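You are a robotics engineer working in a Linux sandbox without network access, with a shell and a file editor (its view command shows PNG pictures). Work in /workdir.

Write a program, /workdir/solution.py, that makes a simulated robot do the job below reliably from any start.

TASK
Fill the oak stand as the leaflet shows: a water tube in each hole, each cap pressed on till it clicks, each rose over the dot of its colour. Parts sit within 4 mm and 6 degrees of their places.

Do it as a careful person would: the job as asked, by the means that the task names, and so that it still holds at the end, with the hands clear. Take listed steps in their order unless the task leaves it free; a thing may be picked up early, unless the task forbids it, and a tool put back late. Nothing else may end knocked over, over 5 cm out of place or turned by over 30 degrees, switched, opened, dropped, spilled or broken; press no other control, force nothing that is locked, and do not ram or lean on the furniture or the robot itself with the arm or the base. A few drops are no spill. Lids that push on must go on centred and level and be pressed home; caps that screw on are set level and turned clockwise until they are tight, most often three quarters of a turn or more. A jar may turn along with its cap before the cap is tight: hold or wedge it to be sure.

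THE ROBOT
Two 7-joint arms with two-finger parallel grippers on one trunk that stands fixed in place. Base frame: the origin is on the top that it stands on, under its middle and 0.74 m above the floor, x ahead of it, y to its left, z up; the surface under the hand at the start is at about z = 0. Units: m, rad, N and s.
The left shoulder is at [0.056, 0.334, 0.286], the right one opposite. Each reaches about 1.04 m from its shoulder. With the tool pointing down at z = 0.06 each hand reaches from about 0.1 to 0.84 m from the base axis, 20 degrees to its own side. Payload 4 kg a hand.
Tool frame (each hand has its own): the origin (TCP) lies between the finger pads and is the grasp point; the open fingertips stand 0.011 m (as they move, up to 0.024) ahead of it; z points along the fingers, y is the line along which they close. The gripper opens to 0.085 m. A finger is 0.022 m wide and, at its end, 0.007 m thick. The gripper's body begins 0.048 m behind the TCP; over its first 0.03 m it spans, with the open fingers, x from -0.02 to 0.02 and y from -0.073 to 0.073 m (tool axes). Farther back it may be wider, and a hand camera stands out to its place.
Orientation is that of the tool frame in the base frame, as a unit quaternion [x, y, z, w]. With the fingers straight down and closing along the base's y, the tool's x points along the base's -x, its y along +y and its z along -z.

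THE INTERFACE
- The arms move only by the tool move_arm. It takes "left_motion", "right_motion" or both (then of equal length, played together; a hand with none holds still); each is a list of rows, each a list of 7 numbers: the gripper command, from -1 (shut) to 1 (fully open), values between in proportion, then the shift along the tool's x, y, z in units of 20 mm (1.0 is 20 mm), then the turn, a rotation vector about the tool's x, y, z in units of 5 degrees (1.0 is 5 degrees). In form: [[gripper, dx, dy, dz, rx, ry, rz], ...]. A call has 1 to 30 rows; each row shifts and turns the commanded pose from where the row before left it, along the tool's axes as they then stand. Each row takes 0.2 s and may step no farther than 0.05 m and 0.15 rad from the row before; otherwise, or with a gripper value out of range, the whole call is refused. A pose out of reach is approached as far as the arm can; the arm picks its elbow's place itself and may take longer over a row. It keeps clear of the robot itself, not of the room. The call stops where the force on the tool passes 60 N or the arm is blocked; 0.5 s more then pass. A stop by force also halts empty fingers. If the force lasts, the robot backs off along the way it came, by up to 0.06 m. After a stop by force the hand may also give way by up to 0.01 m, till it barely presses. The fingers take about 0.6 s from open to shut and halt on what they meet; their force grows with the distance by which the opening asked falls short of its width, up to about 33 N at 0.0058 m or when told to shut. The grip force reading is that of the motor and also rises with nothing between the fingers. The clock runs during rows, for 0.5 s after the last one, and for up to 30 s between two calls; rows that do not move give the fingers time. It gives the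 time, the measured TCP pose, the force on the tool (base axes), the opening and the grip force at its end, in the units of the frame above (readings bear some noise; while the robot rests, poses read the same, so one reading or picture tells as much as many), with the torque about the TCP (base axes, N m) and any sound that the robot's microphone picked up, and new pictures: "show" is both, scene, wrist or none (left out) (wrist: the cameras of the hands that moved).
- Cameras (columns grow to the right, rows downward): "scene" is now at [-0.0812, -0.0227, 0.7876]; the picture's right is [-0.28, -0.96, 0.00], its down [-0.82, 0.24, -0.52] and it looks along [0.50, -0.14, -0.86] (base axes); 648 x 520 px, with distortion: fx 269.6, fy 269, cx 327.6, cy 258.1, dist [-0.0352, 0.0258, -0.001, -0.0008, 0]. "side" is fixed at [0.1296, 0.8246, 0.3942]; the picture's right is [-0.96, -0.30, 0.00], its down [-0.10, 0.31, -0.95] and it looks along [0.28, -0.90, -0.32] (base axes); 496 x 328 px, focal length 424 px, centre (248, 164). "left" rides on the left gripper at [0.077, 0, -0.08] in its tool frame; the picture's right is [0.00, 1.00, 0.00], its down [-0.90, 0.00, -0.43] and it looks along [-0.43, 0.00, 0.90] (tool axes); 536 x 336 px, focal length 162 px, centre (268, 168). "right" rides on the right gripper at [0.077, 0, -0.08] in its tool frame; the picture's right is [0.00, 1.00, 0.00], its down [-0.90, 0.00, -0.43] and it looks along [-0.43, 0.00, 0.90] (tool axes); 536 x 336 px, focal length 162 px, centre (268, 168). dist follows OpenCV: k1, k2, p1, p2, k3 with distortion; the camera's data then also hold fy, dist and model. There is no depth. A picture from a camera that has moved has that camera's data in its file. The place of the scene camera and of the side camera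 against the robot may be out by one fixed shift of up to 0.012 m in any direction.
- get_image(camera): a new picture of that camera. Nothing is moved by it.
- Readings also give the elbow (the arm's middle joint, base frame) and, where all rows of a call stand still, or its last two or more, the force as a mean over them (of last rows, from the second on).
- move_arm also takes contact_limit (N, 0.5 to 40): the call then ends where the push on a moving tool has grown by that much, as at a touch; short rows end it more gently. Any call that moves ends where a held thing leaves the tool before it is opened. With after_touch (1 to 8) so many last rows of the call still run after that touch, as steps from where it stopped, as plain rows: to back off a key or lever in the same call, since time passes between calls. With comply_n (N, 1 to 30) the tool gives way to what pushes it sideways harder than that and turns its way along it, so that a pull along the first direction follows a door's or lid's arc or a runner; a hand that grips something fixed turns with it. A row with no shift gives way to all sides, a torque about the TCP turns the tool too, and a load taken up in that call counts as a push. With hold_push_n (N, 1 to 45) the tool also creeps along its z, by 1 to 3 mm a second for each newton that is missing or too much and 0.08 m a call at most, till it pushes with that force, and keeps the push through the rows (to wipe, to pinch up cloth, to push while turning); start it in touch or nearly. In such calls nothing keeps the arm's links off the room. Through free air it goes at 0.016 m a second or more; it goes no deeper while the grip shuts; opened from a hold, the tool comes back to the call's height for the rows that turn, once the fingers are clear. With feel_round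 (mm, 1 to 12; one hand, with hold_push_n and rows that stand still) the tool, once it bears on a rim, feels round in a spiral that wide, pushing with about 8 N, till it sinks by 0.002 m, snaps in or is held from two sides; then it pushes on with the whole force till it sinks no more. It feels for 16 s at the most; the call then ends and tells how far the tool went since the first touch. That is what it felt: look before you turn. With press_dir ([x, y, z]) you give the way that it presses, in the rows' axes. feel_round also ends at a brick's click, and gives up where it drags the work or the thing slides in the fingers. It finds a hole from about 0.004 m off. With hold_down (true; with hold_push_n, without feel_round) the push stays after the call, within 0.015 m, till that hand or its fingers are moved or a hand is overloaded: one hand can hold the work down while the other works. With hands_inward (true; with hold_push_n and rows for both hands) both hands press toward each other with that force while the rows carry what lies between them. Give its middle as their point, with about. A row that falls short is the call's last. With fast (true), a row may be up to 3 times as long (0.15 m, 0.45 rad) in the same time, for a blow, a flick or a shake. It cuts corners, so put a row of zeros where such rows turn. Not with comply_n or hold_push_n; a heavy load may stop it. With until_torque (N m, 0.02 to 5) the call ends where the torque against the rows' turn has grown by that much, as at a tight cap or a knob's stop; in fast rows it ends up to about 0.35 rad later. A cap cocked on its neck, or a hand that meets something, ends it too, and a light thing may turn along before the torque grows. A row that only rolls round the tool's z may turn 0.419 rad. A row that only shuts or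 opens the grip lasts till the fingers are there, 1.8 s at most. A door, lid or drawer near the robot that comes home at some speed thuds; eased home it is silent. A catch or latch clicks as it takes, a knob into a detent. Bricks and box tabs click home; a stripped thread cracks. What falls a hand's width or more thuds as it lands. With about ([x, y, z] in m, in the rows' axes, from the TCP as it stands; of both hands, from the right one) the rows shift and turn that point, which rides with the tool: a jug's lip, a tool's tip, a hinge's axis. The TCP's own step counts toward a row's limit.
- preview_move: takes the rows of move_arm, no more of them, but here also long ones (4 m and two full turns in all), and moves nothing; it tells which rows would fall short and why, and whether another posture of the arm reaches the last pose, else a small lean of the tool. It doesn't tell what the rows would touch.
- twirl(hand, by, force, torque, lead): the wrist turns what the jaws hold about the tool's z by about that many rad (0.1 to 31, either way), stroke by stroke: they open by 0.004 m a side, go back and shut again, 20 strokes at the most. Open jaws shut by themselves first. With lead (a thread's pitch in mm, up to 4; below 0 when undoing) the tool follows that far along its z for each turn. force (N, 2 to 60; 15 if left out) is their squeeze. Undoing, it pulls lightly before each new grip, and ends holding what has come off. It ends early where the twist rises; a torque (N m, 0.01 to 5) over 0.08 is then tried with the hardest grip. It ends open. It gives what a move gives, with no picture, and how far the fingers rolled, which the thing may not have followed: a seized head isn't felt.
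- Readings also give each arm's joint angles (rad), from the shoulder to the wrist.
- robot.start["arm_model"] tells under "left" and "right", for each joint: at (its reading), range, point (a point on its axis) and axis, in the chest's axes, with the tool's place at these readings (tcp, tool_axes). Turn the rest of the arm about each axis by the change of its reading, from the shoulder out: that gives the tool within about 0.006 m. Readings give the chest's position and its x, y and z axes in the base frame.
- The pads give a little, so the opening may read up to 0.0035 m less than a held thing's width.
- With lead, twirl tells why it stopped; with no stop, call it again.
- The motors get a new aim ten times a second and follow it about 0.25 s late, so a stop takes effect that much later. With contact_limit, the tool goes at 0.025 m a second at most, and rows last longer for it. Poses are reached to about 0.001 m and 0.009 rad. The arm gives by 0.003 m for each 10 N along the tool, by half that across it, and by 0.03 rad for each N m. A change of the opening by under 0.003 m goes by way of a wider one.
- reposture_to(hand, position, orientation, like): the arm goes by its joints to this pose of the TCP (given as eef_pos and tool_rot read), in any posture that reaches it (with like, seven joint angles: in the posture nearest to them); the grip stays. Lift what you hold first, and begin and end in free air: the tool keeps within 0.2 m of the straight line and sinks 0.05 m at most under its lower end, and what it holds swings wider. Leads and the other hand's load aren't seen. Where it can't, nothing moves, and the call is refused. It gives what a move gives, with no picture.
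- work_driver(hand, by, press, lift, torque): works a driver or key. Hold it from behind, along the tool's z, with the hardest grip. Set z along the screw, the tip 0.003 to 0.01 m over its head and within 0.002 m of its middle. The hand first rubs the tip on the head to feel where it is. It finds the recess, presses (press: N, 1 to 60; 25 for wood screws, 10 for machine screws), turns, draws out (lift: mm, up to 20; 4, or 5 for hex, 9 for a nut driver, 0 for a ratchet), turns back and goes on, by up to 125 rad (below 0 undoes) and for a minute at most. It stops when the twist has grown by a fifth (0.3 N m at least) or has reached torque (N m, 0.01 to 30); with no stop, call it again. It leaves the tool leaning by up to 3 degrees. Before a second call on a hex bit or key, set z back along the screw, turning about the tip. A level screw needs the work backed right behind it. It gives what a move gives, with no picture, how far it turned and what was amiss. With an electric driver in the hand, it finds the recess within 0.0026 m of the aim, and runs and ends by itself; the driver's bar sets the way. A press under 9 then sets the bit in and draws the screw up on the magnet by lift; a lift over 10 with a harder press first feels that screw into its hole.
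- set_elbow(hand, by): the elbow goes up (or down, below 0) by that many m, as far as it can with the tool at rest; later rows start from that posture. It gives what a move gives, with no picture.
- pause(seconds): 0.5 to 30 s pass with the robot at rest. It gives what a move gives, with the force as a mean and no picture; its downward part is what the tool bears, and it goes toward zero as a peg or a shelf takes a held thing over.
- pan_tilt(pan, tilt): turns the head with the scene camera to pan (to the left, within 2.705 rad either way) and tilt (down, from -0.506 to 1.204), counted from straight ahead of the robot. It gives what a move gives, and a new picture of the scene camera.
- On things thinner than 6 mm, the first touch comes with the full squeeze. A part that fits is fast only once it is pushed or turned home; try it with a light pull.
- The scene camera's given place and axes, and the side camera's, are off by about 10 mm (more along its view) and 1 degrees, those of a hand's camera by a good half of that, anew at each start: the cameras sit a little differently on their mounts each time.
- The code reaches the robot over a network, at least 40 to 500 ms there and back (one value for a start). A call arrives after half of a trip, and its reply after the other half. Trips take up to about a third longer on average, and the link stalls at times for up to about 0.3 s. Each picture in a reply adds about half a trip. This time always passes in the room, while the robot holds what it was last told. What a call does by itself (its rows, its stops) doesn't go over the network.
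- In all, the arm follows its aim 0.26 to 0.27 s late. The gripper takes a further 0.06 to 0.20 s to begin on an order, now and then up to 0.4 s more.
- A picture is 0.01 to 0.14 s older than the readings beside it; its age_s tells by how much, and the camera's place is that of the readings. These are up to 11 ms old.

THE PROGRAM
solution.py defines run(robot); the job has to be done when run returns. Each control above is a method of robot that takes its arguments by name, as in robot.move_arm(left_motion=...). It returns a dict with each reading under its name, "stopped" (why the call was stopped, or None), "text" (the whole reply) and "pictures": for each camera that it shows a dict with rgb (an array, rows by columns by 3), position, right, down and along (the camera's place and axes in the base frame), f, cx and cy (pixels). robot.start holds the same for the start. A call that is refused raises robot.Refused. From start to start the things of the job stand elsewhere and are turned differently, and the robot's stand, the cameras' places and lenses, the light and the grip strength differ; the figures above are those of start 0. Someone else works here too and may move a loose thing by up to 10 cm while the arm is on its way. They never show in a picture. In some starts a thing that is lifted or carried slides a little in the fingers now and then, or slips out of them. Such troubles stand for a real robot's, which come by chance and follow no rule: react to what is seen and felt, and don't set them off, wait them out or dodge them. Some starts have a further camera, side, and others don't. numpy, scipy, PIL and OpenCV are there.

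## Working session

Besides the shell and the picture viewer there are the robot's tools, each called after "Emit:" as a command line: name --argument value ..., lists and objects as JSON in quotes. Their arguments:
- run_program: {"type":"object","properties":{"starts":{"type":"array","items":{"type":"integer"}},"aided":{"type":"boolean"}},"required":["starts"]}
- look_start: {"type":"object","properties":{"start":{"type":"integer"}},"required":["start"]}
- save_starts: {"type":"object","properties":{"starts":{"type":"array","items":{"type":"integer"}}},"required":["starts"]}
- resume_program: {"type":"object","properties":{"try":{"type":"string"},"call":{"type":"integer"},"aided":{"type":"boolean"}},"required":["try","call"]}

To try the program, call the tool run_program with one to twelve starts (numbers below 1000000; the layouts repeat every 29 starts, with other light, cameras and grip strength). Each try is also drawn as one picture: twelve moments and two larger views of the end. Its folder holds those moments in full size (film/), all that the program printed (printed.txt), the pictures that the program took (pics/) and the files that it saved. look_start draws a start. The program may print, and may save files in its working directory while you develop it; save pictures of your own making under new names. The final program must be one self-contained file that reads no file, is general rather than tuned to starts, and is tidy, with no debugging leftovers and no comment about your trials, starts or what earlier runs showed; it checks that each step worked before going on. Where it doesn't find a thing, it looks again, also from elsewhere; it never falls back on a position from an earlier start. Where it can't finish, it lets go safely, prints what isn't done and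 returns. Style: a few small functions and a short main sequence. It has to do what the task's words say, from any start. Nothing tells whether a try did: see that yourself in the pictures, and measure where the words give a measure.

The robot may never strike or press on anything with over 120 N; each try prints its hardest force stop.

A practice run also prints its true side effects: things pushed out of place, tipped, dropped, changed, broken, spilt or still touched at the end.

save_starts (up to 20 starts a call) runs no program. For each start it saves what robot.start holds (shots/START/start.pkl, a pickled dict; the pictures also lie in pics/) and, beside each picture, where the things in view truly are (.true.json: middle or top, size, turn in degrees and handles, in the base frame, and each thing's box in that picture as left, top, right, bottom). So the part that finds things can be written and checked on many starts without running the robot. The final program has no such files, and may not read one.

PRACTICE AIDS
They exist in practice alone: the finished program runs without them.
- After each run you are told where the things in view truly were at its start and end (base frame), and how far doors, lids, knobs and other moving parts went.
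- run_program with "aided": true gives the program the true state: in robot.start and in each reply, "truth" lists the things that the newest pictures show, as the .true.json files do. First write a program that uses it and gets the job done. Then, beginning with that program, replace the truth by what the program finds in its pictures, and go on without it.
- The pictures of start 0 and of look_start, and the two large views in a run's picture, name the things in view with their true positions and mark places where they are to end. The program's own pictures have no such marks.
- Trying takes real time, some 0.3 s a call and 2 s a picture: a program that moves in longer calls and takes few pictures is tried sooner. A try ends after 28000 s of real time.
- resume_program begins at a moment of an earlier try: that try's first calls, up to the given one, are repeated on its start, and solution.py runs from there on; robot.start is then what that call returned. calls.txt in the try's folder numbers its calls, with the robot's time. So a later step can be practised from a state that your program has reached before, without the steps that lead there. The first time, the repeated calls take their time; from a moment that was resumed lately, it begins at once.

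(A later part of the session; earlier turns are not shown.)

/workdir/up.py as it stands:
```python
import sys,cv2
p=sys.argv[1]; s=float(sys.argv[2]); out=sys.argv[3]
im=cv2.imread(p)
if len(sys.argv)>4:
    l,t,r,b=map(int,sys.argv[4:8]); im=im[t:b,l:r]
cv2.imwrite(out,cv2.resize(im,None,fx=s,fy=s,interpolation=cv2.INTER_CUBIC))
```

View /workdir/v/a.png

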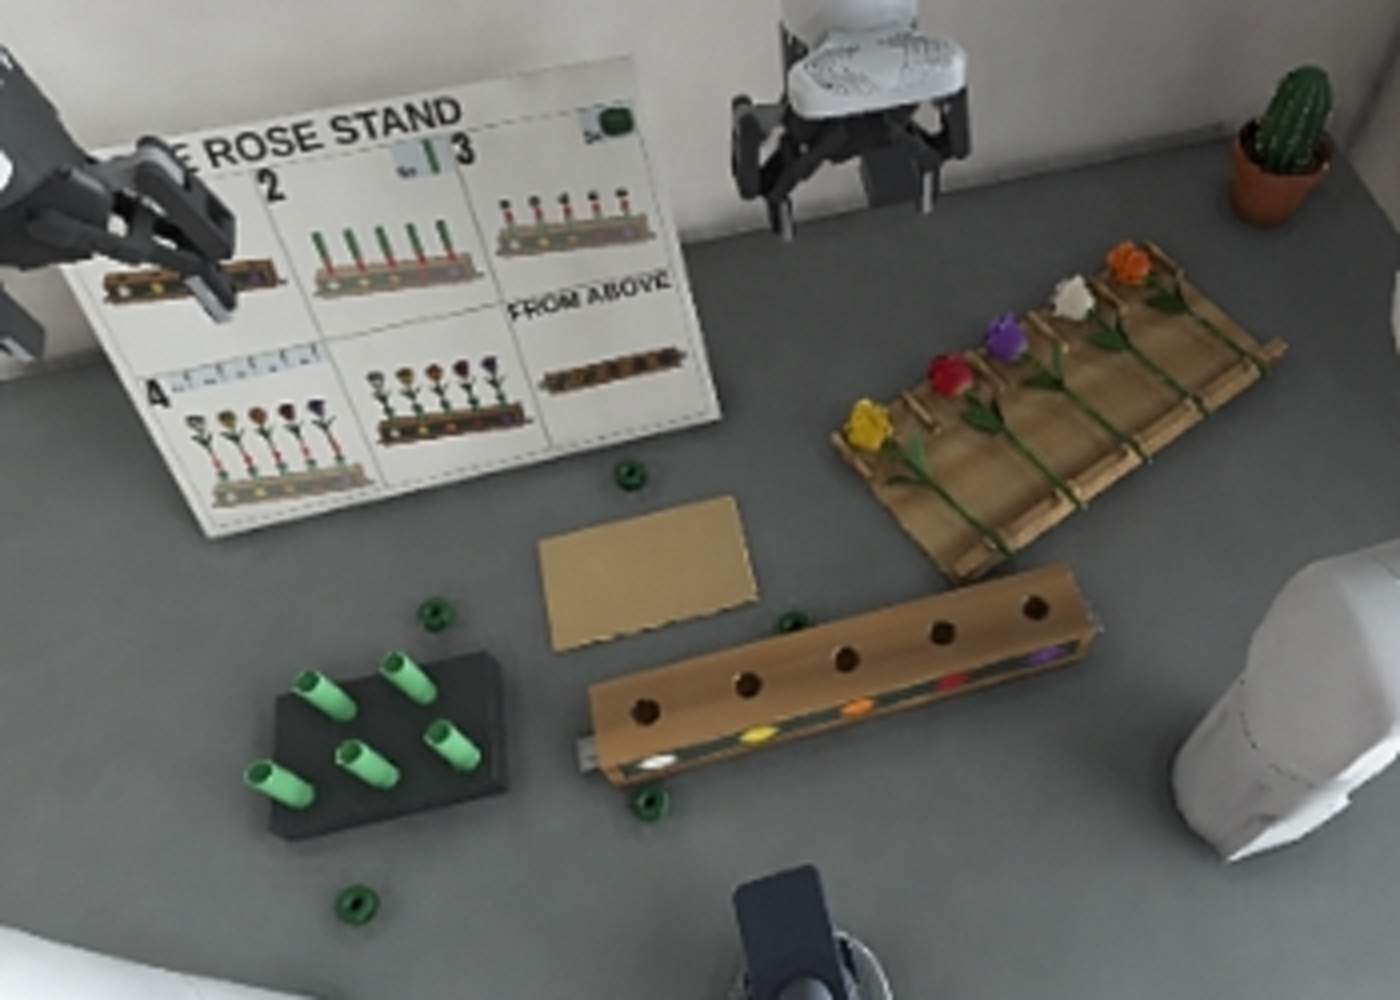

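View /workdir/v/b.png

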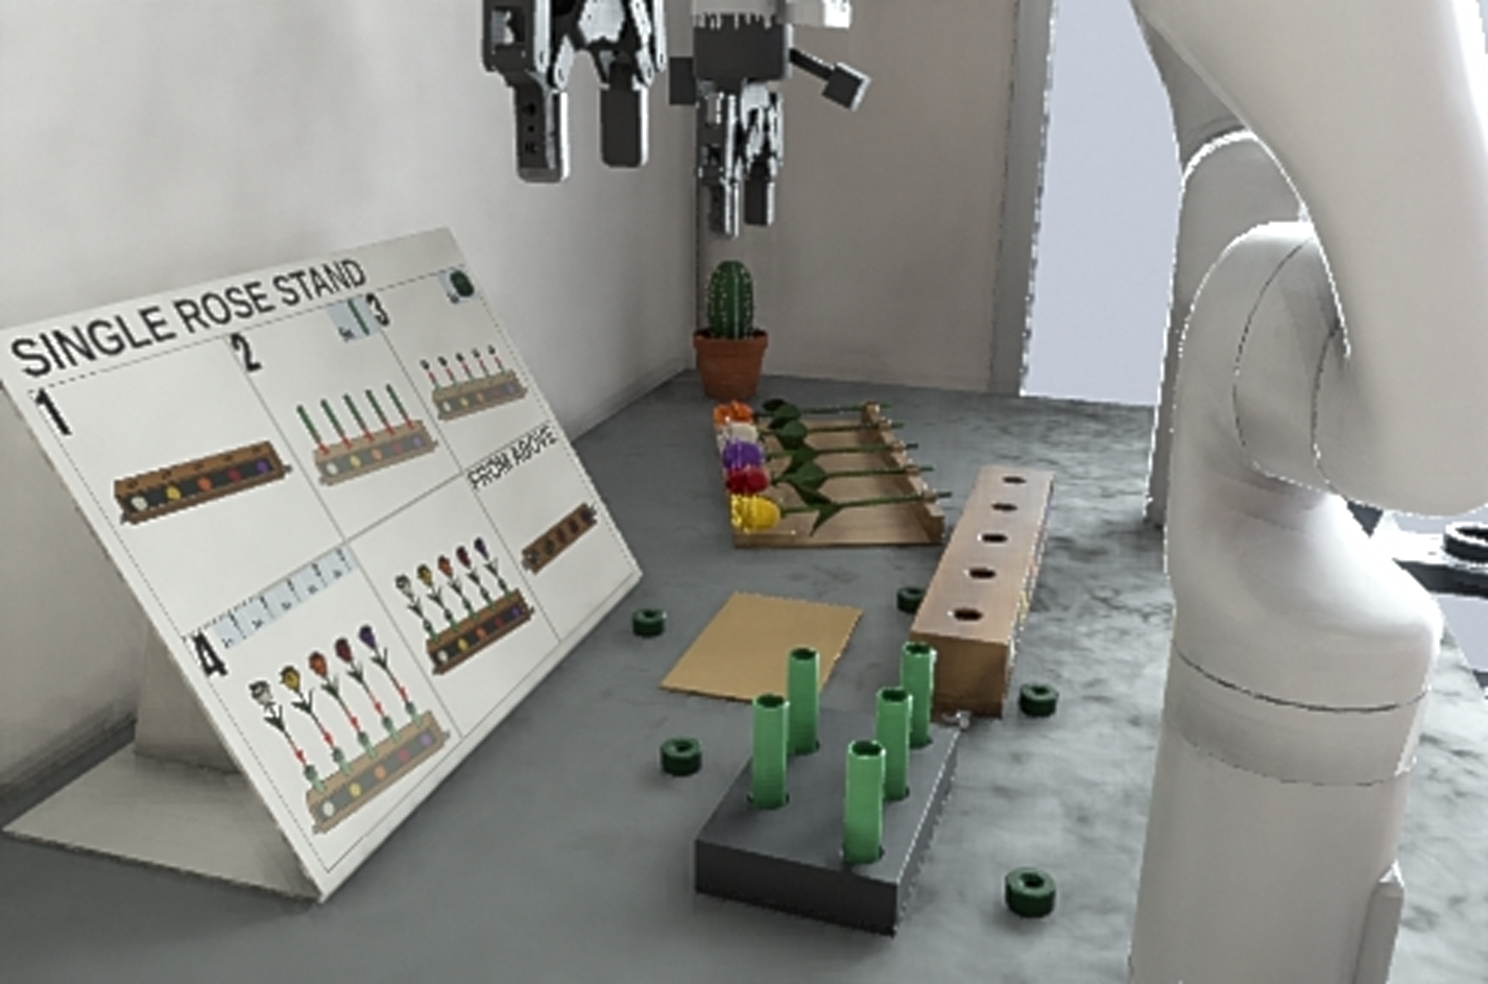

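View /workdir/v/c.png

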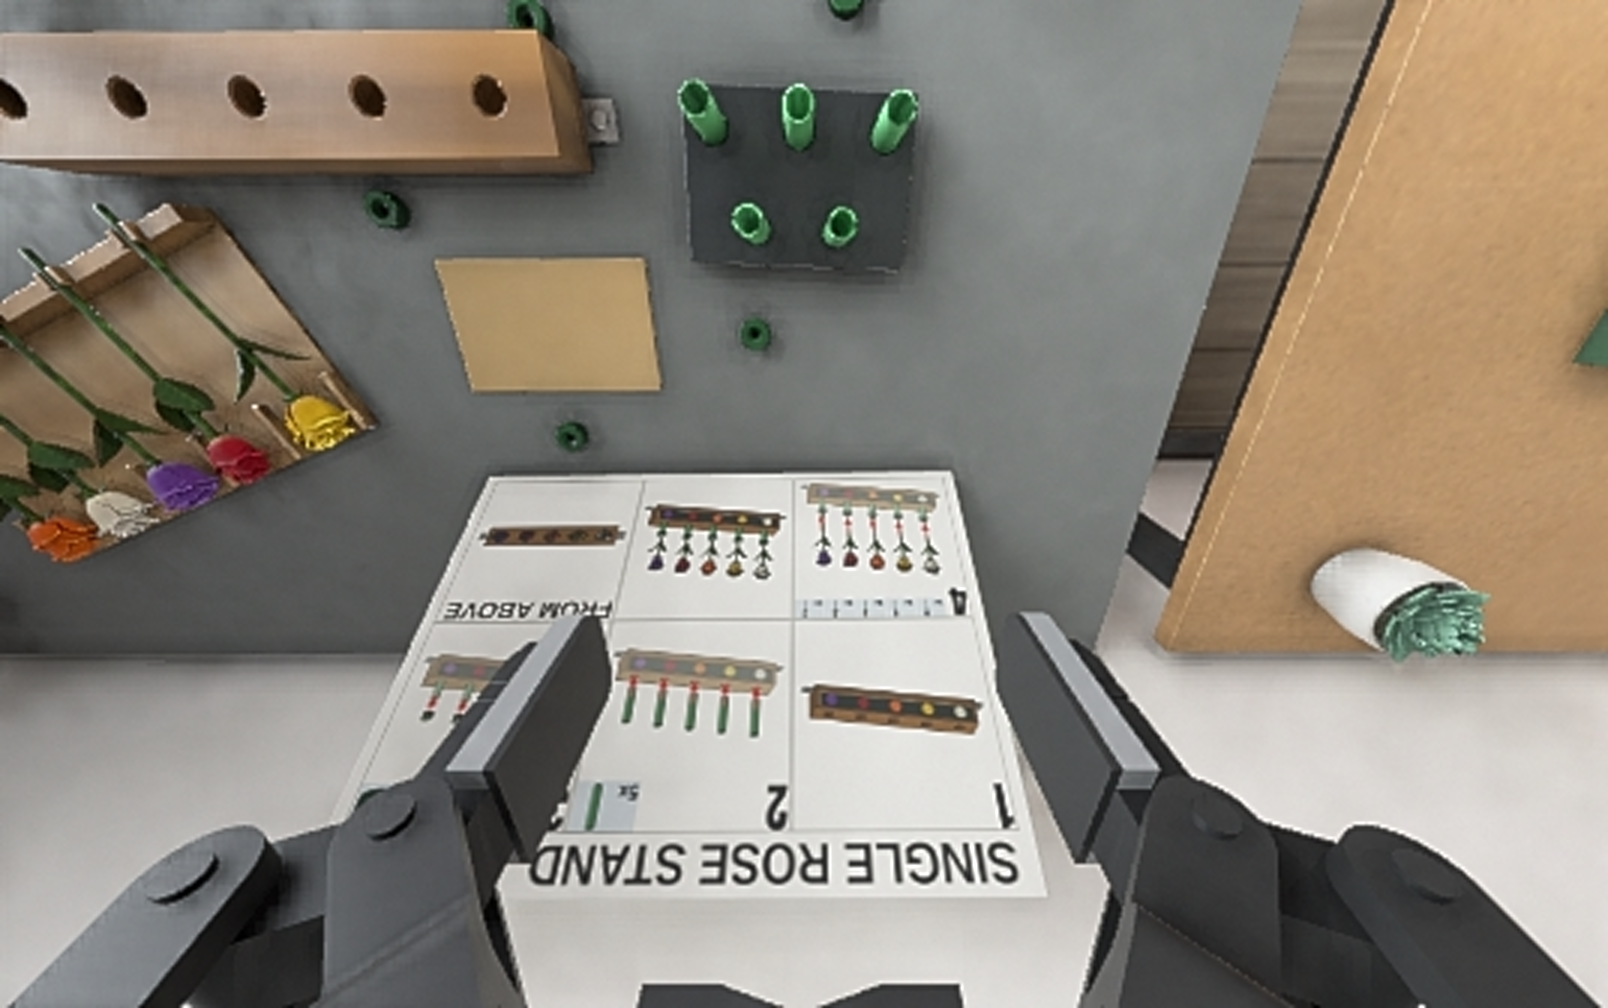

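```bash
cd /workdir; cat > mont.py <<'E'
import cv2,numpy as np,json,pickle
for g in range(3):
    ims=[]
    for s in range(g*12,min(29,g*12+12)):
        im=cv2.imread(f'shots/{s}/pics/000_scene.png')
        im=cv2.resize(im,(648,520))[90:440,70:570].copy()
        cv2.putText(im,str(s),(5,25),0,0.9,(0,0,255),2); ims.append(im)
    while len(ims)%3: ims.append(ims[0]*0)
    cv2.imwrite(f'v/m{g}.png',np.vstack([np.hstack(ims[i:i+3]) for i in range(0,len(ims),3)]))
for s in range(29):
    st=pickle.load(open(f'shots/{s}/start.pkl','rb'))
    print(s,st['left_eef_pos'],st['right_eef_pos'],st['head pan, tilt'],st['chest position'],{k:(v['rgb'].shape[:2],v['f']) for k,v in st['pictures'].items()})
E
python3 mont.py
```

```text
0 [0.3853, 0.2512, 0.3442] [0.4349, -0.1497, 0.2674] [-0.279, 1.026] [0.0001, 0.0001, 0.2857] {'scene': ((520, 648), 269.6), 'right': ((336, 536), 161.6), 'left': ((336, 536), 161.6), 'side': ((328, 496), 423.6)}
1 [0.4133, 0.3531, 0.2811] [0.3754, 0.0243, 0.3641] [0.052, 1.161] [0.0001, 0.0001, 0.2858] {'scene': ((520, 648), 312.6), 'right': ((336, 536), 161.6), 'left': ((336, 536), 161.6), 'side': ((328, 496), 450.6)}
2 [0.428, 0.168, 0.31] [0.4436, -0.121, 0.3342] [-0.056, 1.051] [0.0, 0.0001, 0.2857] {'scene': ((520, 648), 255.5), 'right': ((336, 536), 161.6), 'left': ((336, 536), 161.6), 'side': ((328, 496), 450.6)}
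3 [0.465, 0.2817, 0.3035] [0.3729, -0.0507, 0.336] [-0.096, 1.084] [0.0001, 0.0001, 0.286] {'scene': ((520, 648), 316.5), 'right': ((336, 536), 161.6), 'left': ((336, 536), 161.6), 'side': ((328, 496), 368.2)}
4 [0.4433, 0.1217, 0.2817] [0.4046, -0.219, 0.3527] [-0.138, 1.091] [-0.0001, 0.0, 0.2858] {'scene': ((520, 648), 290.6), 'right': ((336, 536), 161.6), 'left': ((336, 536), 161.6), 'side': ((328, 496), 430.0)}
5 [0.4138, 0.2002, 0.3633] [0.434, -0.1519, 0.307] [-0.035, 1.031] [0.0002, 0.0, 0.2859] {'scene': ((520, 648), 279.5), 'right': ((336, 536), 161.6), 'left': ((336, 536), 161.6), 'side': ((328, 496), 448.8)}
6 [0.4361, 0.1455, 0.264] [0.4871, -0.2419, 0.2574] [-0.3, 1.169] [-0.0, 0.0001, 0.2857] {'scene': ((520, 648), 334.1), 'right': ((336, 536), 161.6), 'left': ((336, 536), 161.6), 'side': ((328, 496), 428.4)}
7 [0.3675, 0.0812, 0.3303] [0.4814, -0.2526, 0.3226] [-0.14, 1.051] [-0.0002, -0.0, 0.2859] {'scene': ((520, 648), 305.7), 'right': ((336, 536), 161.6), 'left': ((336, 536), 161.6), 'side': ((328, 496), 450.6)}
8 [0.4055, 0.2172, 0.3363] [0.4462, -0.1118, 0.3112] [-0.052, 1.098] [-0.0001, 0.0002, 0.2858] {'scene': ((520, 648), 347.2), 'right': ((336, 536), 161.6), 'left': ((336, 536), 161.6), 'side': ((328, 496), 450.6)}
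9 [0.4271, 0.1706, 0.2776] [0.4791, -0.257, 0.3177] [-0.237, 1.201] [-0.0003, -0.0001, 0.2858] {'scene': ((520, 648), 335.2), 'right': ((336, 536), 161.6), 'left': ((336, 536), 161.6), 'side': ((328, 496), 410.4)}
10 [0.3663, 0.086, 0.3362] [0.365, -0.2805, 0.3527] [-0.183, 1.127] [0.0, -0.0, 0.2858] {'scene': ((520, 648), 347.7), 'right': ((336, 536), 161.6), 'left': ((336, 536), 161.6), 'side': ((328, 496), 450.6)}
11 [0.4436, 0.1213, 0.2566] [0.4926, -0.2293, 0.3185] [-0.19, 0.946] [-0.0002, -0.0001, 0.2859] {'scene': ((520, 648), 277.3), 'right': ((336, 536), 161.6), 'left': ((336, 536), 161.6), 'side': ((328, 496), 410.8)}
12 [0.4231, 0.1803, 0.2819] [0.4855, -0.2443, 0.2833] [-0.239, 0.958] [0.0001, -0.0001, 0.2859] {'scene': ((520, 648), 261.5), 'right': ((336, 536), 161.6), 'left': ((336, 536), 161.6), 'side': ((328, 496), 450.6)}
13 [0.3863, 0.2491, 0.3018] [0.4491, -0.0988, 0.2619] [-0.082, 1.068] [-0.0001, -0.0, 0.2858] {'scene': ((520, 648), 337.7), 'right': ((336, 536), 161.6), 'left': ((336, 536), 161.6), 'side': ((328, 496), 450.6)}
14 [0.5374, 0.0823, 0.2828] [0.4601, -0.2894, 0.3647] [-0.223, 1.016] [0.0, -0.0001, 0.2859] {'scene': ((520, 648), 280.5), 'right': ((336, 536), 161.6), 'left': ((336, 536), 161.6), 'side': ((328, 496), 400.2)}
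15 [0.4999, 0.5268, 0.2622] [0.3757, -0.0182, 0.342] [0.066, 1.042] [0.0, -0.0, 0.2858] {'scene': ((520, 648), 339.8), 'right': ((336, 536), 161.6), 'left': ((336, 536), 161.6), 'side': ((328, 496), 450.6)}
16 [0.4485, 0.1008, 0.2725] [0.4339, -0.3273, 0.2686] [-0.264, 1.201] [0.0, 0.0001, 0.2857] {'scene': ((520, 648), 301.8), 'right': ((336, 536), 161.6), 'left': ((336, 536), 161.6), 'side': ((328, 496), 450.6)}
17 [0.4296, 0.1642, 0.29] [0.4882, -0.2392, 0.2926] [-0.337, 1.056] [0.0001, 0.0001, 0.2859] {'scene': ((520, 648), 279.1), 'right': ((336, 536), 161.6), 'left': ((336, 536), 161.6), 'side': ((328, 496), 441.8)}
18 [0.4286, 0.1665, 0.2863] [0.4167, -0.195, 0.3344] [-0.25, 1.162] [-0.0, 0.0, 0.2857] {'scene': ((520, 648), 334.7), 'right': ((336, 536), 161.6), 'left': ((336, 536), 161.6), 'side': ((328, 496), 450.6)}
19 [0.435, 0.3265, 0.3112] [0.4474, -0.1068, 0.2639] [-0.084, 1.201] [0.0001, -0.0, 0.2859] {'scene': ((520, 648), 308.3), 'right': ((336, 536), 161.6), 'left': ((336, 536), 161.6), 'side': ((328, 496), 443.1)}
20 [0.4551, 0.0647, 0.3659] [0.466, -0.2796, 0.3167] [-0.473, 1.166] [-0.0001, 0.0001, 0.2858] {'scene': ((520, 648), 252.1), 'right': ((336, 536), 161.6), 'left': ((336, 536), 161.6), 'side': ((328, 496), 450.6)}
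21 [0.4429, 0.1241, 0.2647] [0.4636, -0.284, 0.3267] [-0.176, 1.201] [-0.0, 0.0001, 0.2857] {'scene': ((520, 648), 271.1), 'right': ((336, 536), 161.6), 'left': ((336, 536), 161.6), 'side': ((328, 496), 450.6)}
22 [0.5385, 0.072, 0.2965] [0.5068, -0.3082, 0.2988] [-0.443, 1.112] [0.0001, -0.0, 0.2859] {'scene': ((520, 648), 271.0), 'right': ((336, 536), 161.6), 'left': ((336, 536), 161.6), 'side': ((328, 496), 417.6)}
23 [0.405, 0.218, 0.3651] [0.4416, -0.1278, 0.2628] [-0.079, 1.082] [0.0002, 0.0002, 0.2858] {'scene': ((520, 648), 314.3), 'right': ((336, 536), 161.6), 'left': ((336, 536), 161.6), 'side': ((328, 496), 450.6)}
24 [0.4447, 0.3127, 0.3049] [0.3671, -0.082, 0.3532] [-0.14, 1.134] [0.0, -0.0001, 0.2859] {'scene': ((520, 648), 285.7), 'right': ((336, 536), 161.6), 'left': ((336, 536), 161.6), 'side': ((328, 496), 450.6)}
25 [0.4508, 0.0906, 0.2649] [0.4221, -0.3423, 0.2771] [-0.169, 0.948] [-0.0001, -0.0001, 0.2859] {'scene': ((520, 648), 320.2), 'right': ((336, 536), 161.6), 'left': ((336, 536), 161.6), 'side': ((328, 496), 450.6)}
26 [0.5358, 0.0894, 0.2991] [0.3594, -0.2869, 0.358] [-0.29, 1.016] [0.0001, -0.0002, 0.2858] {'scene': ((520, 648), 296.4), 'right': ((336, 536), 161.6), 'left': ((336, 536), 161.6), 'side': ((328, 496), 450.6)}
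27 [0.474, 0.266, 0.3077] [0.4439, -0.1193, 0.262] [-0.099, 1.037] [0.0, 0.0, 0.2858] {'scene': ((520, 648), 305.4), 'right': ((336, 536), 161.6), 'left': ((336, 536), 161.6), 'side': ((328, 496), 450.6)}
28 [0.4278, 0.1683, 0.3367] [0.4782, -0.259, 0.3367] [-0.199, 1.012] [-0.0, 0.0, 0.2857] {'scene': ((520, 648), 322.2), 'right': ((336, 536), 161.6), 'left': ((336, 536), 161.6), 'side': ((328, 496), 450.6)}
```

View /workdir/v/m0.png

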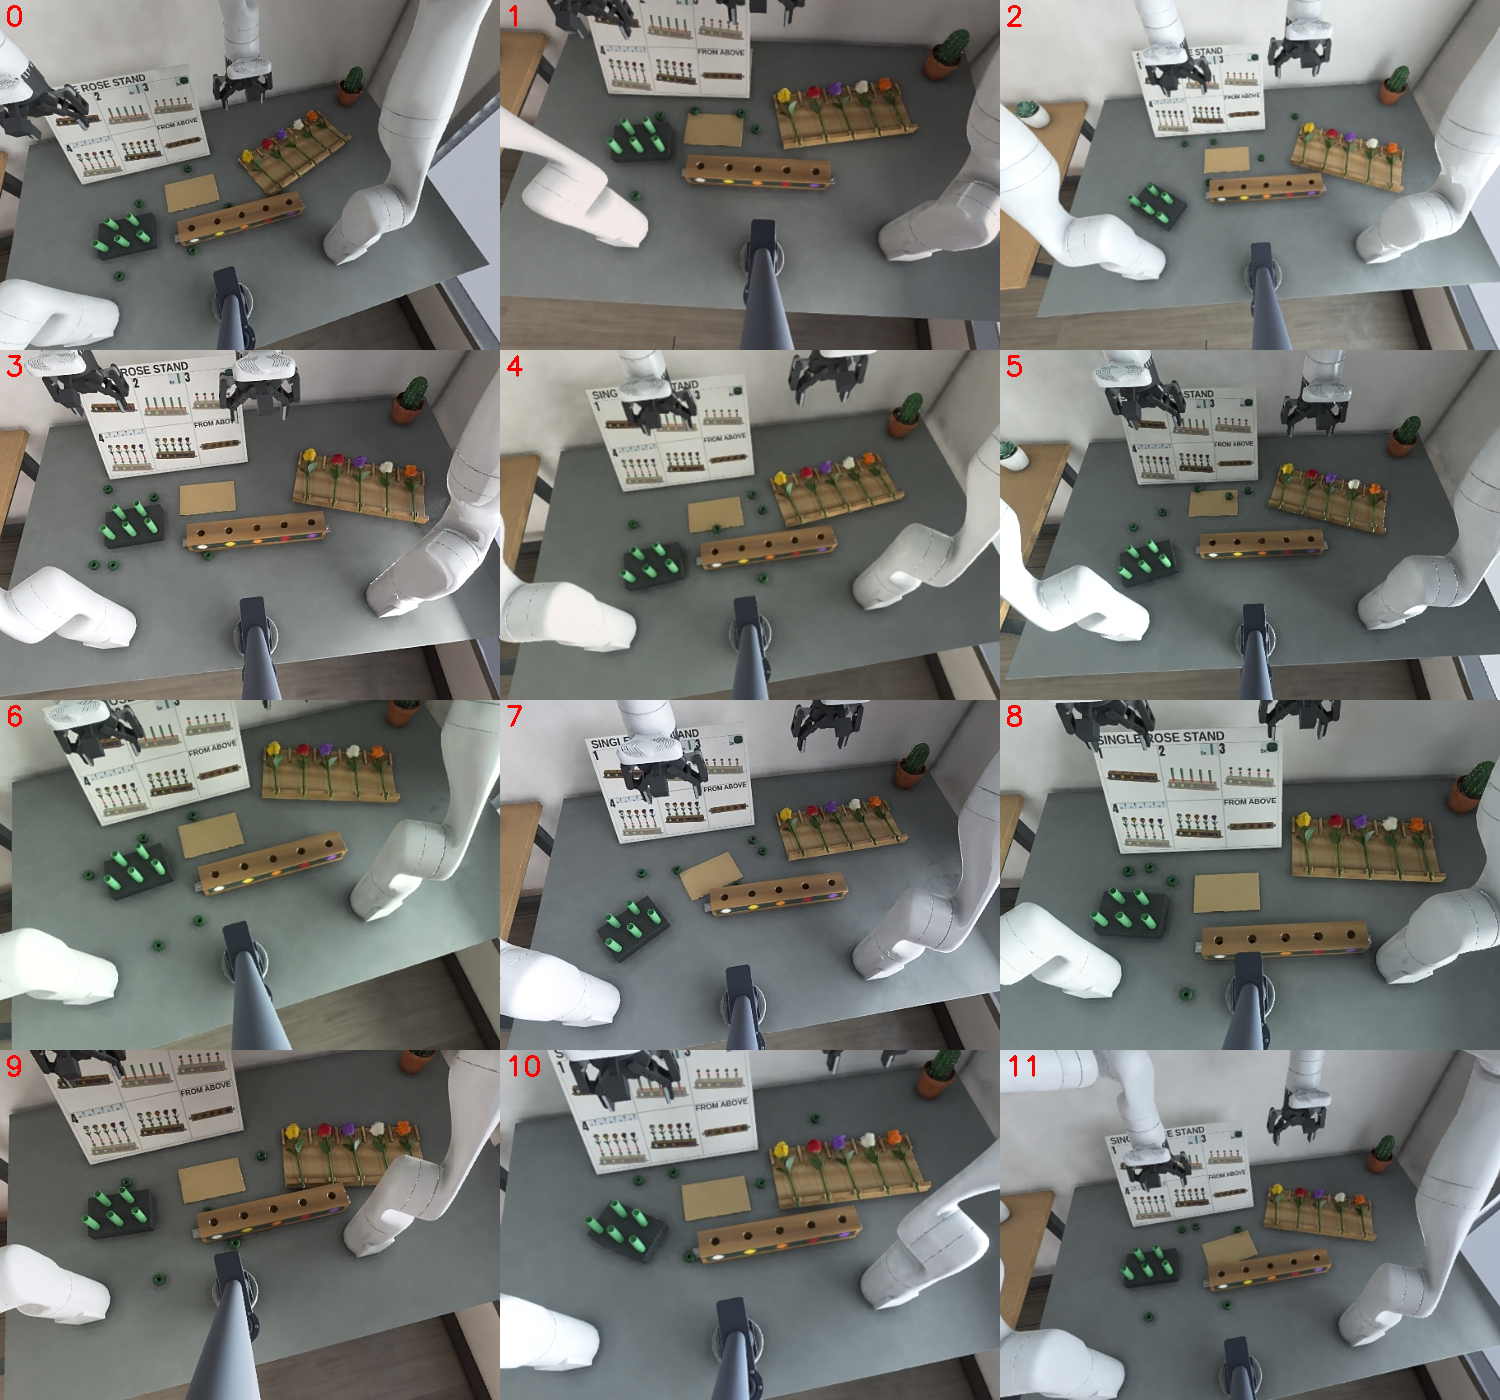

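View /workdir/v/m1.png

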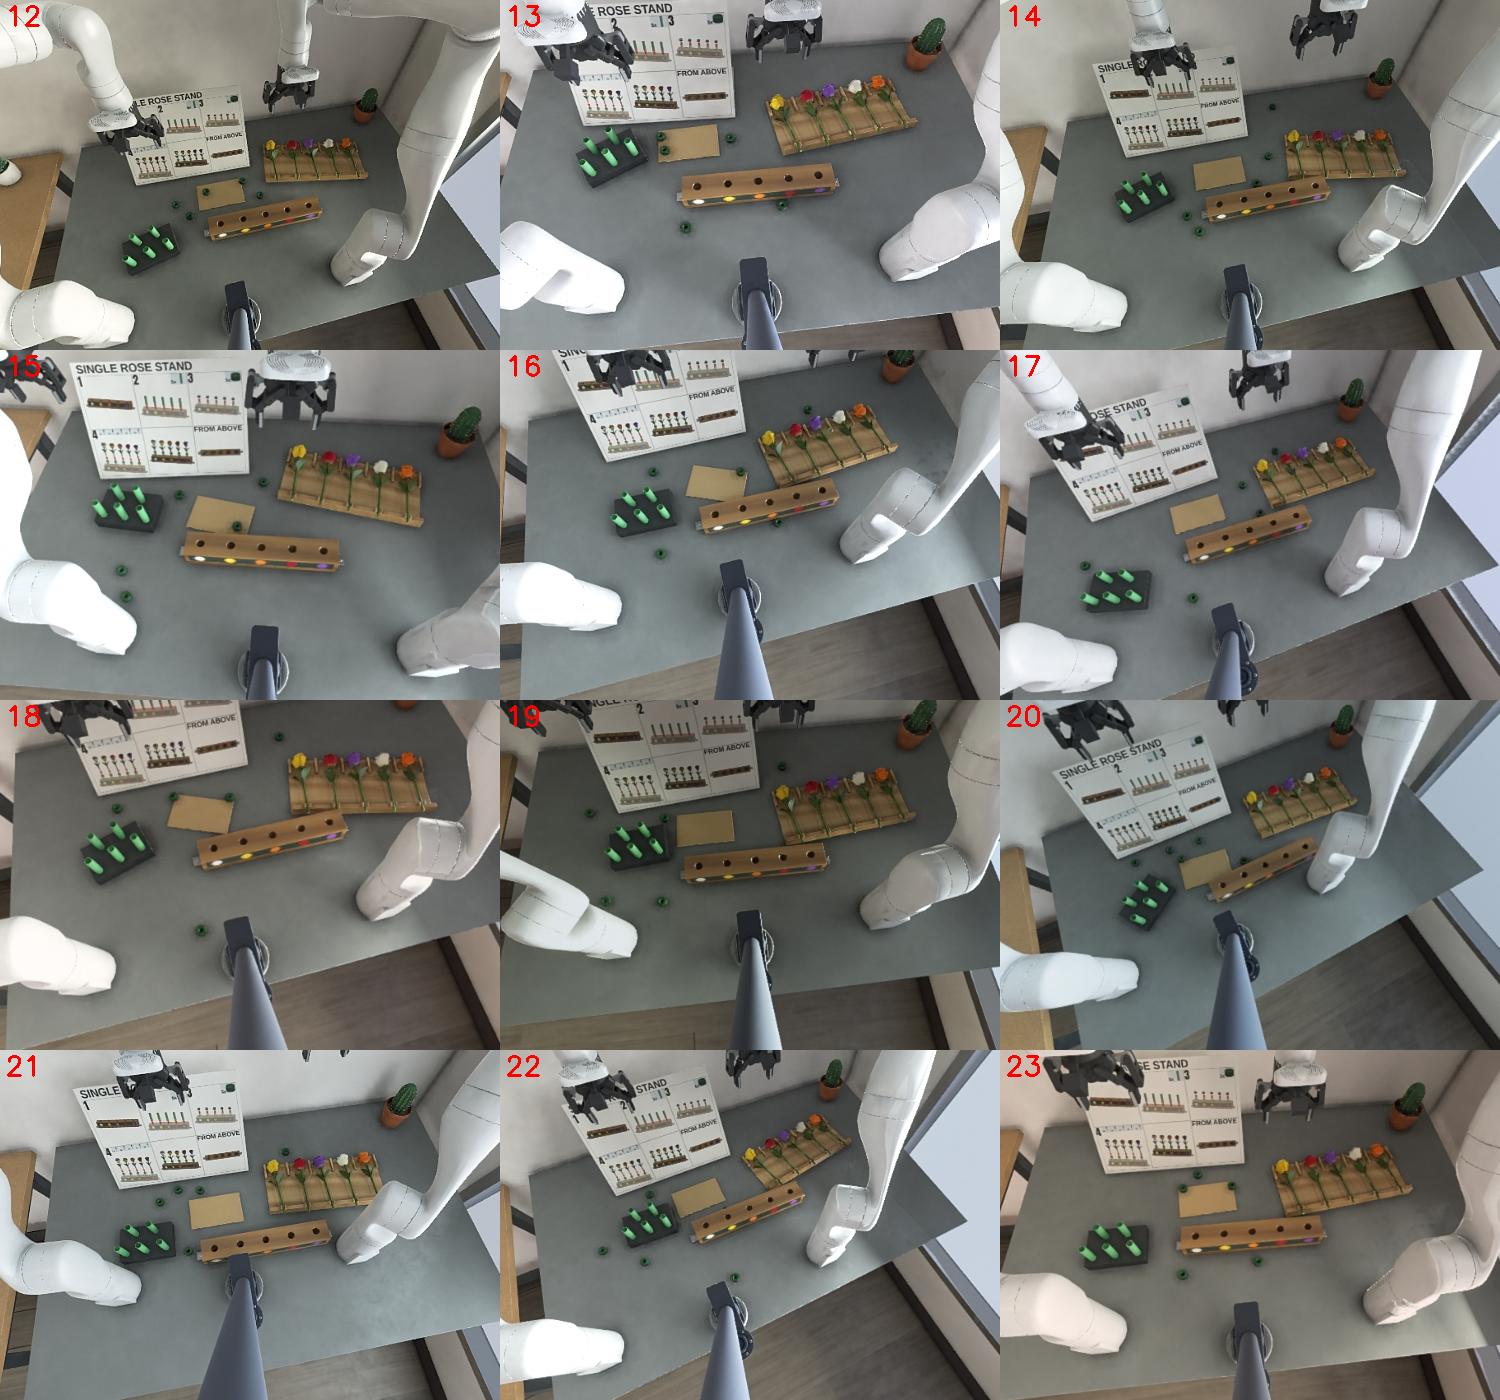

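View /workdir/v/m2.png

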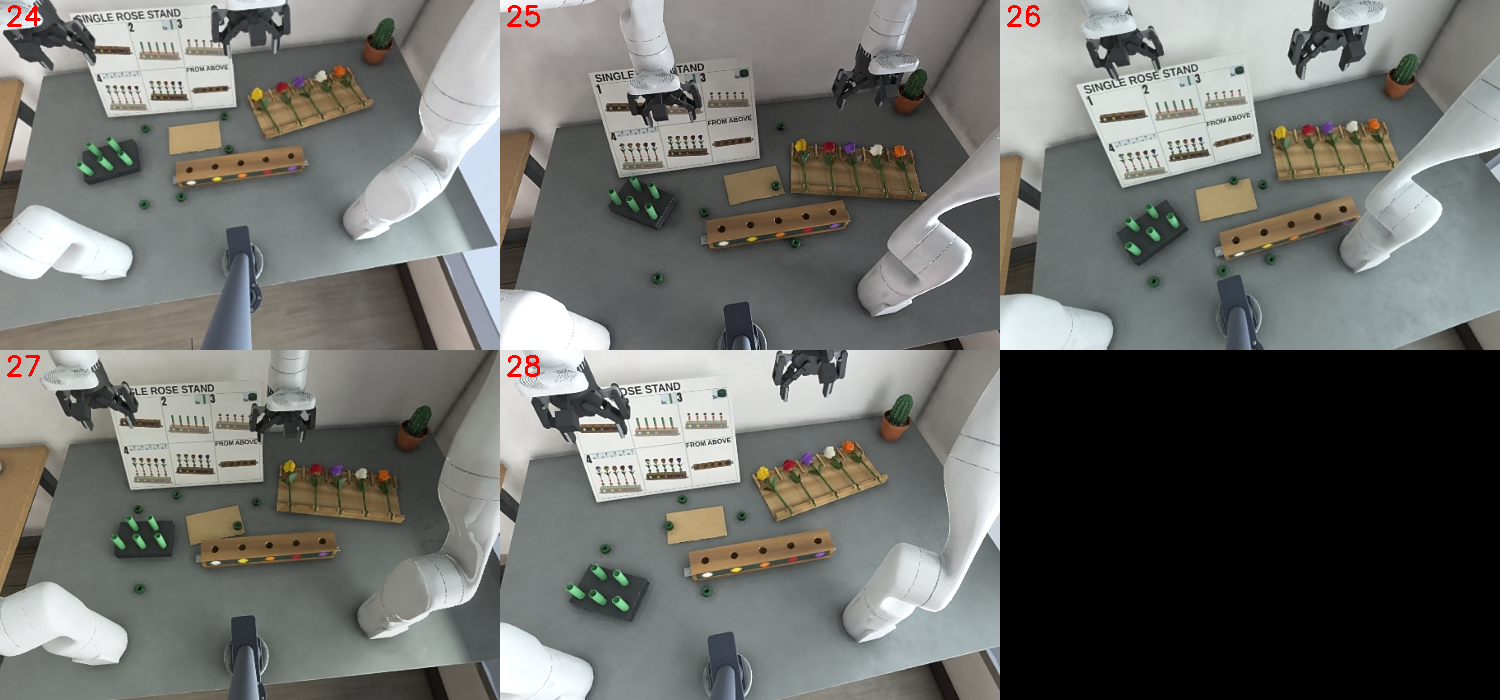

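```bash
cd /workdir; cat > truth.py <<'E'
import json,pickle,numpy as np
def things(s):
    out=[]
    for n in ['scene','right','left','side']:
        try: d=json.load(open(f'/workdir/shots/{s}/pics/000_{n}.true.json'))
        except FileNotFoundError: continue
        for t in d['things']:
            if not any(t['name']==o['name'] and t['centre']==o['centre'] for o in out): out.append(t)
    return out
if __name__=='__main__':
  for s in range(29):
    T=things(s)
    print(s,'caps',[tuple(t['centre'][:3]) for t in T if 'cap' in t['name']])
    print('   tubes',np.round(np.mean([t['centre'] for t in T if 'tube' in t['name']],0),3),[t['yaw'] for t in T if 'tube' in t['name']][0],'rest',[(t['centre'],t['yaw']) for t in T if 'rest' in t['name']], set(t['name'] for t in T)-{'water tube','single rose','pierced cap','stem rest'})
E
python3 truth.py
```

```text
0 caps [(0.165, 0.078, 0.007), (0.438, 0.048, 0.007), (0.354, 0.212, 0.007), (0.152, 0.278, 0.007), (0.268, -0.052, 0.007)]
   tubes [0.25  0.247 0.045] -92.0 rest [([0.415, -0.328, 0.018], -69.0)] set()
1 caps [(0.142, 0.331, 0.007), (0.404, 0.211, 0.01), (0.384, 0.309, 0.007), (0.401, 0.078, 0.01), (0.353, 0.032, 0.007)]
   tubes [0.286 0.337 0.045] -84.0 rest [] {'leaflet'}
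2 caps [(0.576, -0.171, 0.007), (0.479, 0.256, 0.007), (0.394, -0.024, 0.007), (0.479, 0.149, 0.007), (0.311, 0.161, 0.007)]
   tubes [0.228 0.322 0.045] -123.0 rest [] {'leaflet'}
3 caps [(0.218, 0.352, 0.007), (0.225, 0.403, 0.007), (0.46, 0.391, 0.007), (0.417, 0.254, 0.007), (0.219, 0.104, 0.007)]
   tubes [0.317 0.3   0.045] -86.0 rest [] {'leaflet'}
4 caps [(0.403, -0.063, 0.007), (0.137, -0.054, 0.007), (0.345, -0.085, 0.007), (0.302, 0.056, 0.01), (0.357, 0.303, 0.007)]
   tubes [0.208 0.235 0.045] -85.0 rest [] {'leaflet'}
5 caps [(0.35, 0.375, 0.007), (0.49, 0.179, 0.009), (0.477, 0.006, 0.007), (0.454, 0.071, 0.011), (0.402, 0.29, 0.007)]
   tubes [0.219 0.304 0.045] -74.0 rest [([0.435, -0.264, 0.018], -109.0)] set()
6 caps [(0.128, 0.078, 0.007), (0.097, 0.183, 0.007), (0.419, 0.034, 0.007), (0.388, 0.174, 0.007), (0.323, 0.324, 0.007)]
   tubes [0.287 0.197 0.045] -85.0 rest [] {'leaflet'}
7 caps [(0.467, -0.09, 0.007), (0.316, -0.023, 0.007), (0.421, -0.113, 0.007), (0.392, 0.142, 0.009), (0.398, 0.244, 0.007)]
   tubes [0.225 0.251 0.045] -57.0 rest [] {'cork mat'}
8 caps [(0.012, 0.138, 0.007), (0.324, 0.245, 0.007), (0.284, 0.186, 0.007), (0.063, 0.401, 0.007), (0.317, 0.299, 0.007)]
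   tubes [0.192 0.271 0.045] -96.0 rest [] {'leaflet'}
9 caps [(0.341, 0.215, 0.007), (0.116, -0.022, 0.007), (0.211, 0.025, 0.007), (0.072, 0.167, 0.007), (0.337, -0.143, 0.007)]
   tubes [0.247 0.234 0.045] -94.0 rest [] {'leaflet'}
10 caps [(0.433, 0.185, 0.007), (0.438, 0.096, 0.007), (0.544, -0.306, 0.007), (0.367, -0.118, 0.007), (0.205, 0.079, 0.008)]
   tubes [0.288 0.214 0.045] -124.0 rest [] {'leaflet'}
11 caps [(0.474, 0.081, 0.007), (0.192, 0.227, 0.007), (0.187, 0.01, 0.007), (0.47, 0.127, 0.007), (0.436, -0.059, 0.009)]
   tubes [0.334 0.22  0.045] -91.0 rest [] {'leaflet'}
12 caps [(0.388, 0.156, 0.007), (0.432, -0.086, 0.009), (0.414, 0.048, 0.011), (0.361, -0.136, 0.007), (0.336, 0.112, 0.007)]
   tubes [0.242 0.234 0.045] -76.0 rest [] {'leaflet'}
13 caps [(0.421, 0.029, 0.007), (0.216, -0.083, 0.007), (0.183, 0.149, 0.007), (0.398, 0.203, 0.011), (0.443, 0.215, 0.011)]
   tubes [0.383 0.334 0.045] -64.0 rest [] {'leaflet'}
14 caps [(0.428, -0.171, 0.007), (0.213, 0.083, 0.007), (0.648, -0.241, 0.007), (0.268, 0.115, 0.007), (0.334, -0.11, 0.007)]
   tubes [0.35  0.231 0.045] -71.0 rest [] {'leaflet'}
15 caps [(0.201, 0.353, 0.007), (0.485, 0.029, 0.007), (0.428, 0.254, 0.007), (0.339, 0.087, 0.011), (0.139, 0.325, 0.007)]
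   tubes [0.359 0.372 0.045] -94.0 rest [] {'leaflet'}
16 caps [(0.17, -0.144, 0.007), (0.407, 0.162, 0.007), (0.514, -0.339, 0.007), (0.16, 0.173, 0.007), (0.344, -0.081, 0.011)]
   tubes [0.275 0.195 0.045] -91.0 rest [] {'leaflet'}
17 caps [(0.332, -0.186, 0.007), (0.334, 0.346, 0.007), (0.142, 0.072, 0.007), (0.56, -0.324, 0.007), (0.455, -0.167, 0.007)]
   tubes [0.217 0.255 0.045] -105.0 rest [] {'leaflet'}
18 caps [(0.424, -0.055, 0.009), (0.464, 0.09, 0.01), (0.466, 0.242, 0.007), (0.597, -0.242, 0.007), (0.09, 0.084, 0.007)]
   tubes [0.326 0.246 0.045] -72.0 rest [] {'leaflet'}
19 caps [(0.434, 0.431, 0.007), (0.161, 0.366, 0.007), (0.144, 0.22, 0.007), (0.535, -0.148, 0.007), (0.392, 0.213, 0.007)]
   tubes [0.297 0.279 0.045] -84.0 rest [] {'leaflet'}
20 caps [(0.228, -0.134, 0.007), (0.367, -0.029, 0.007), (0.378, 0.075, 0.007), (0.384, 0.194, 0.007), (0.326, 0.05, 0.009)]
   tubes [0.227 0.189 0.045] -55.0 rest [] {'leaflet'}
21 caps [(0.326, 0.091, 0.007), (0.307, 0.219, 0.007), (0.422, -0.209, 0.007), (0.341, 0.16, 0.007), (0.133, 0.145, 0.007)]
   tubes [0.171 0.257 0.045] -90.0 rest [] {'leaflet'}
22 caps [(0.34, 0.281, 0.007), (0.093, -0.056, 0.007), (0.251, 0.173, 0.007), (0.309, -0.115, 0.007), (0.476, 0.097, 0.007)]
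   tubes [0.354 0.124 0.045] -93.0 rest [] {'leaflet'}
23 caps [(0.182, 0.154, 0.007), (0.442, 0.155, 0.011), (0.438, 0.013, 0.011), (0.49, 0.113, 0.007), (0.198, -0.04, 0.007)]
   tubes [0.265 0.322 0.045] -88.0 rest [([0.433, -0.307, 0.018], -83.0)] set()
24 caps [(0.199, 0.253, 0.007), (0.206, 0.15, 0.007), (0.34, -0.001, 0.007), (0.462, 0.0, 0.007), (0.454, 0.253, 0.007)]
   tubes [0.342 0.349 0.04 ] -81.0 rest [] {'tube block'}
25 caps [(0.183, 0.181, 0.007), (0.343, 0.057, 0.007), (0.216, -0.167, 0.007), (0.392, -0.152, 0.011), (0.618, -0.214, 0.007)]
   tubes [0.389 0.222 0.045] -121.0 rest [] {'leaflet'}
26 caps [(0.135, 0.181, 0.007), (0.351, -0.075, 0.011), (0.105, -0.109, 0.007), (0.113, 0.013, 0.007), (0.316, -0.153, 0.007)]
   tubes [0.256 0.164 0.045] -67.0 rest [] {'leaflet'}
27 caps [(0.436, -0.062, 0.007), (0.189, 0.266, 0.007), (0.482, 0.183, 0.007), (0.354, 0.0, 0.011), (0.439, 0.297, 0.007)]
   tubes [0.325 0.262 0.045] -93.0 rest [] {'leaflet'}
28 caps [(0.407, 0.101, 0.011), (0.492, 0.058, 0.007), (0.203, 0.023, 0.007), (0.403, -0.101, 0.007), (0.369, 0.269, 0.007)]
   tubes [0.236 0.252 0.045] -116.0 rest [] {'leaflet'}
```

Emit:
look_start --start 8

```text
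time: 0.0
left_eef_pos: [0.4055, 0.2172, 0.3363]
left_tool_rot: [-0.001, 1.0, 0.0, 0.001]
left_force: [0.4, -0.1, 0.8]
left_torque: [0.0, 0.02, 0.01]
left_opening: 0.0849
left_grip_force: 0.0
left_joint angles: [-0.665, 0.457, -1.459, 1.597, 0.456, 1.496, 2.325]
left_elbow: [0.1951, 0.4504, 0.6637]
right_eef_pos: [0.4462, -0.1118, 0.3112]
right_tool_rot: [0.0, 1.0, 0.0, 0.0]
right_force: [0.4, 0.7, 0.4]
right_torque: [0.03, 0.01, 0.0]
right_opening: 0.0856
right_grip_force: 0.0
right_joint angles: [0.131, 0.382, -0.564, 1.431, 0.204, 1.386, 2.442]
right_elbow: [0.214, -0.3165, 0.6749]
chest position: [-0.0001, 0.0002, 0.2858]
chest axes: [[1.0, 0.0004, 0.0], [-0.0004, 1.0, 0.0], [0.0, 0.0, 1.0]]
head pan, tilt: [-0.052, 1.098]
pictures: runs/003_start8/pics/000_scene.png, runs/003_start8/pics/000_right.png, runs/003_start8/pics/000_left.png, runs/003_start8/pics/000_side.png
```

```bash
cd /workdir; python3 up.py runs/003_start8/pics/000_scene.png 2 v/a.png; python3 -c "
from truth import *
for s in [1,2,7,8,24]:
    for t in things(s):
        if t['name'] not in ('water tube','pierced cap') and (s==8 or 'rose' not in t['name']) or (s==24 and 'tube' in t['name']): print(s,t)
"
```

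```text
1 {'name': 'leaflet', 'centre': [0.554, 0.268, 0.133], 'size': [0.42, 0.193, 0.265], 'yaw': -89.0, 'tilt': 0, 'foot_top_z': [0.0, 0.265], 'box': [157, 66, 323, 188]}
2 {'name': 'leaflet', 'centre': [0.619, 0.163, 0.133], 'size': [0.42, 0.193, 0.265], 'yaw': -89.0, 'tilt': 0, 'foot_top_z': [0.0, 0.265], 'box': [201, 132, 335, 227]}
7 {'name': 'cork mat', 'centre': [0.364, 0.047, 0.002], 'size': [0.16, 0.1, 0.004], 'yaw': -70.0, 'tilt': 0, 'foot_top_z': [0.0, 0.004], 'box': [248, 242, 314, 291]}
8 {'name': 'single rose', 'centre': [0.343, -0.382, 0.027], 'size': [0.052, 0.035, 0.191], 'yaw': -95.0, 'tilt': 93, 'foot_top_z': [0.004, 0.051], 'box': [451, 206, 472, 270]}
8 {'name': 'single rose', 'centre': [0.364, -0.157, 0.026], 'size': [0.063, 0.036, 0.19], 'yaw': -88.0, 'tilt': 94, 'foot_top_z': [-0.013, 0.066], 'box': [365, 202, 385, 266]}
8 {'name': 'single rose', 'centre': [0.336, -0.456, 0.027], 'size': [0.051, 0.037, 0.191], 'yaw': -94.0, 'tilt': 94, 'foot_top_z': [-0.001, 0.055], 'box': [478, 208, 502, 272]}
8 {'name': 'single rose', 'centre': [0.357, -0.237, 0.027], 'size': [0.048, 0.034, 0.191], 'yaw': -97.0, 'tilt': 94, 'foot_top_z': [0.0, 0.054], 'box': [399, 205, 415, 268]}
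8 {'name': 'single rose', 'centre': [0.35, -0.309, 0.029], 'size': [0.057, 0.04, 0.191], 'yaw': -92.0, 'tilt': 93, 'foot_top_z': [-0.004, 0.063], 'box': [422, 205, 445, 270]}
8 {'name': 'leaflet', 'centre': [0.467, 0.116, 0.133], 'size': [0.42, 0.193, 0.265], 'yaw': -90.0, 'tilt': 0, 'foot_top_z': [0.0, 0.265], 'box': [163, 116, 353, 243]}
24 {'name': 'water tube', 'centre': [0.311, 0.401, 0.045], 'size': [0.017, 0.017, 0.08], 'yaw': -81.0, 'tilt': 0, 'foot_top_z': [0.005, 0.085], 'box': [146, 251, 163, 265]}
24 {'name': 'water tube', 'centre': [0.319, 0.345, 0.045], 'size': [0.017, 0.017, 0.08], 'yaw': -81.0, 'tilt': 0, 'foot_top_z': [0.005, 0.085], 'box': [167, 247, 183, 260]}
24 {'name': 'water tube', 'centre': [0.327, 0.29, 0.045], 'size': [0.017, 0.017, 0.08], 'yaw': -81.0, 'tilt': 0, 'foot_top_z': [0.005, 0.085], 'box': [188, 241, 202, 256]}
24 {'name': 'water tube', 'centre': [0.37, 0.381, 0.045], 'size': [0.017, 0.017, 0.08], 'yaw': -81.0, 'tilt': 0, 'foot_top_z': [0.005, 0.085], 'box': [156, 232, 172, 247]}
24 {'name': 'water tube', 'centre': [0.379, 0.326, 0.045], 'size': [0.017, 0.017, 0.08], 'yaw': -81.0, 'tilt': 0, 'foot_top_z': [0.005, 0.085], 'box': [176, 227, 191, 242]}
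24 {'name': 'tube block', 'centre': [0.347, 0.349, 0.015], 'size': [0.15, 0.1, 0.03], 'yaw': -81.0, 'tilt': 0, 'foot_top_z': [0.0, 0.03], 'box': [152, 228, 211, 275]}
```

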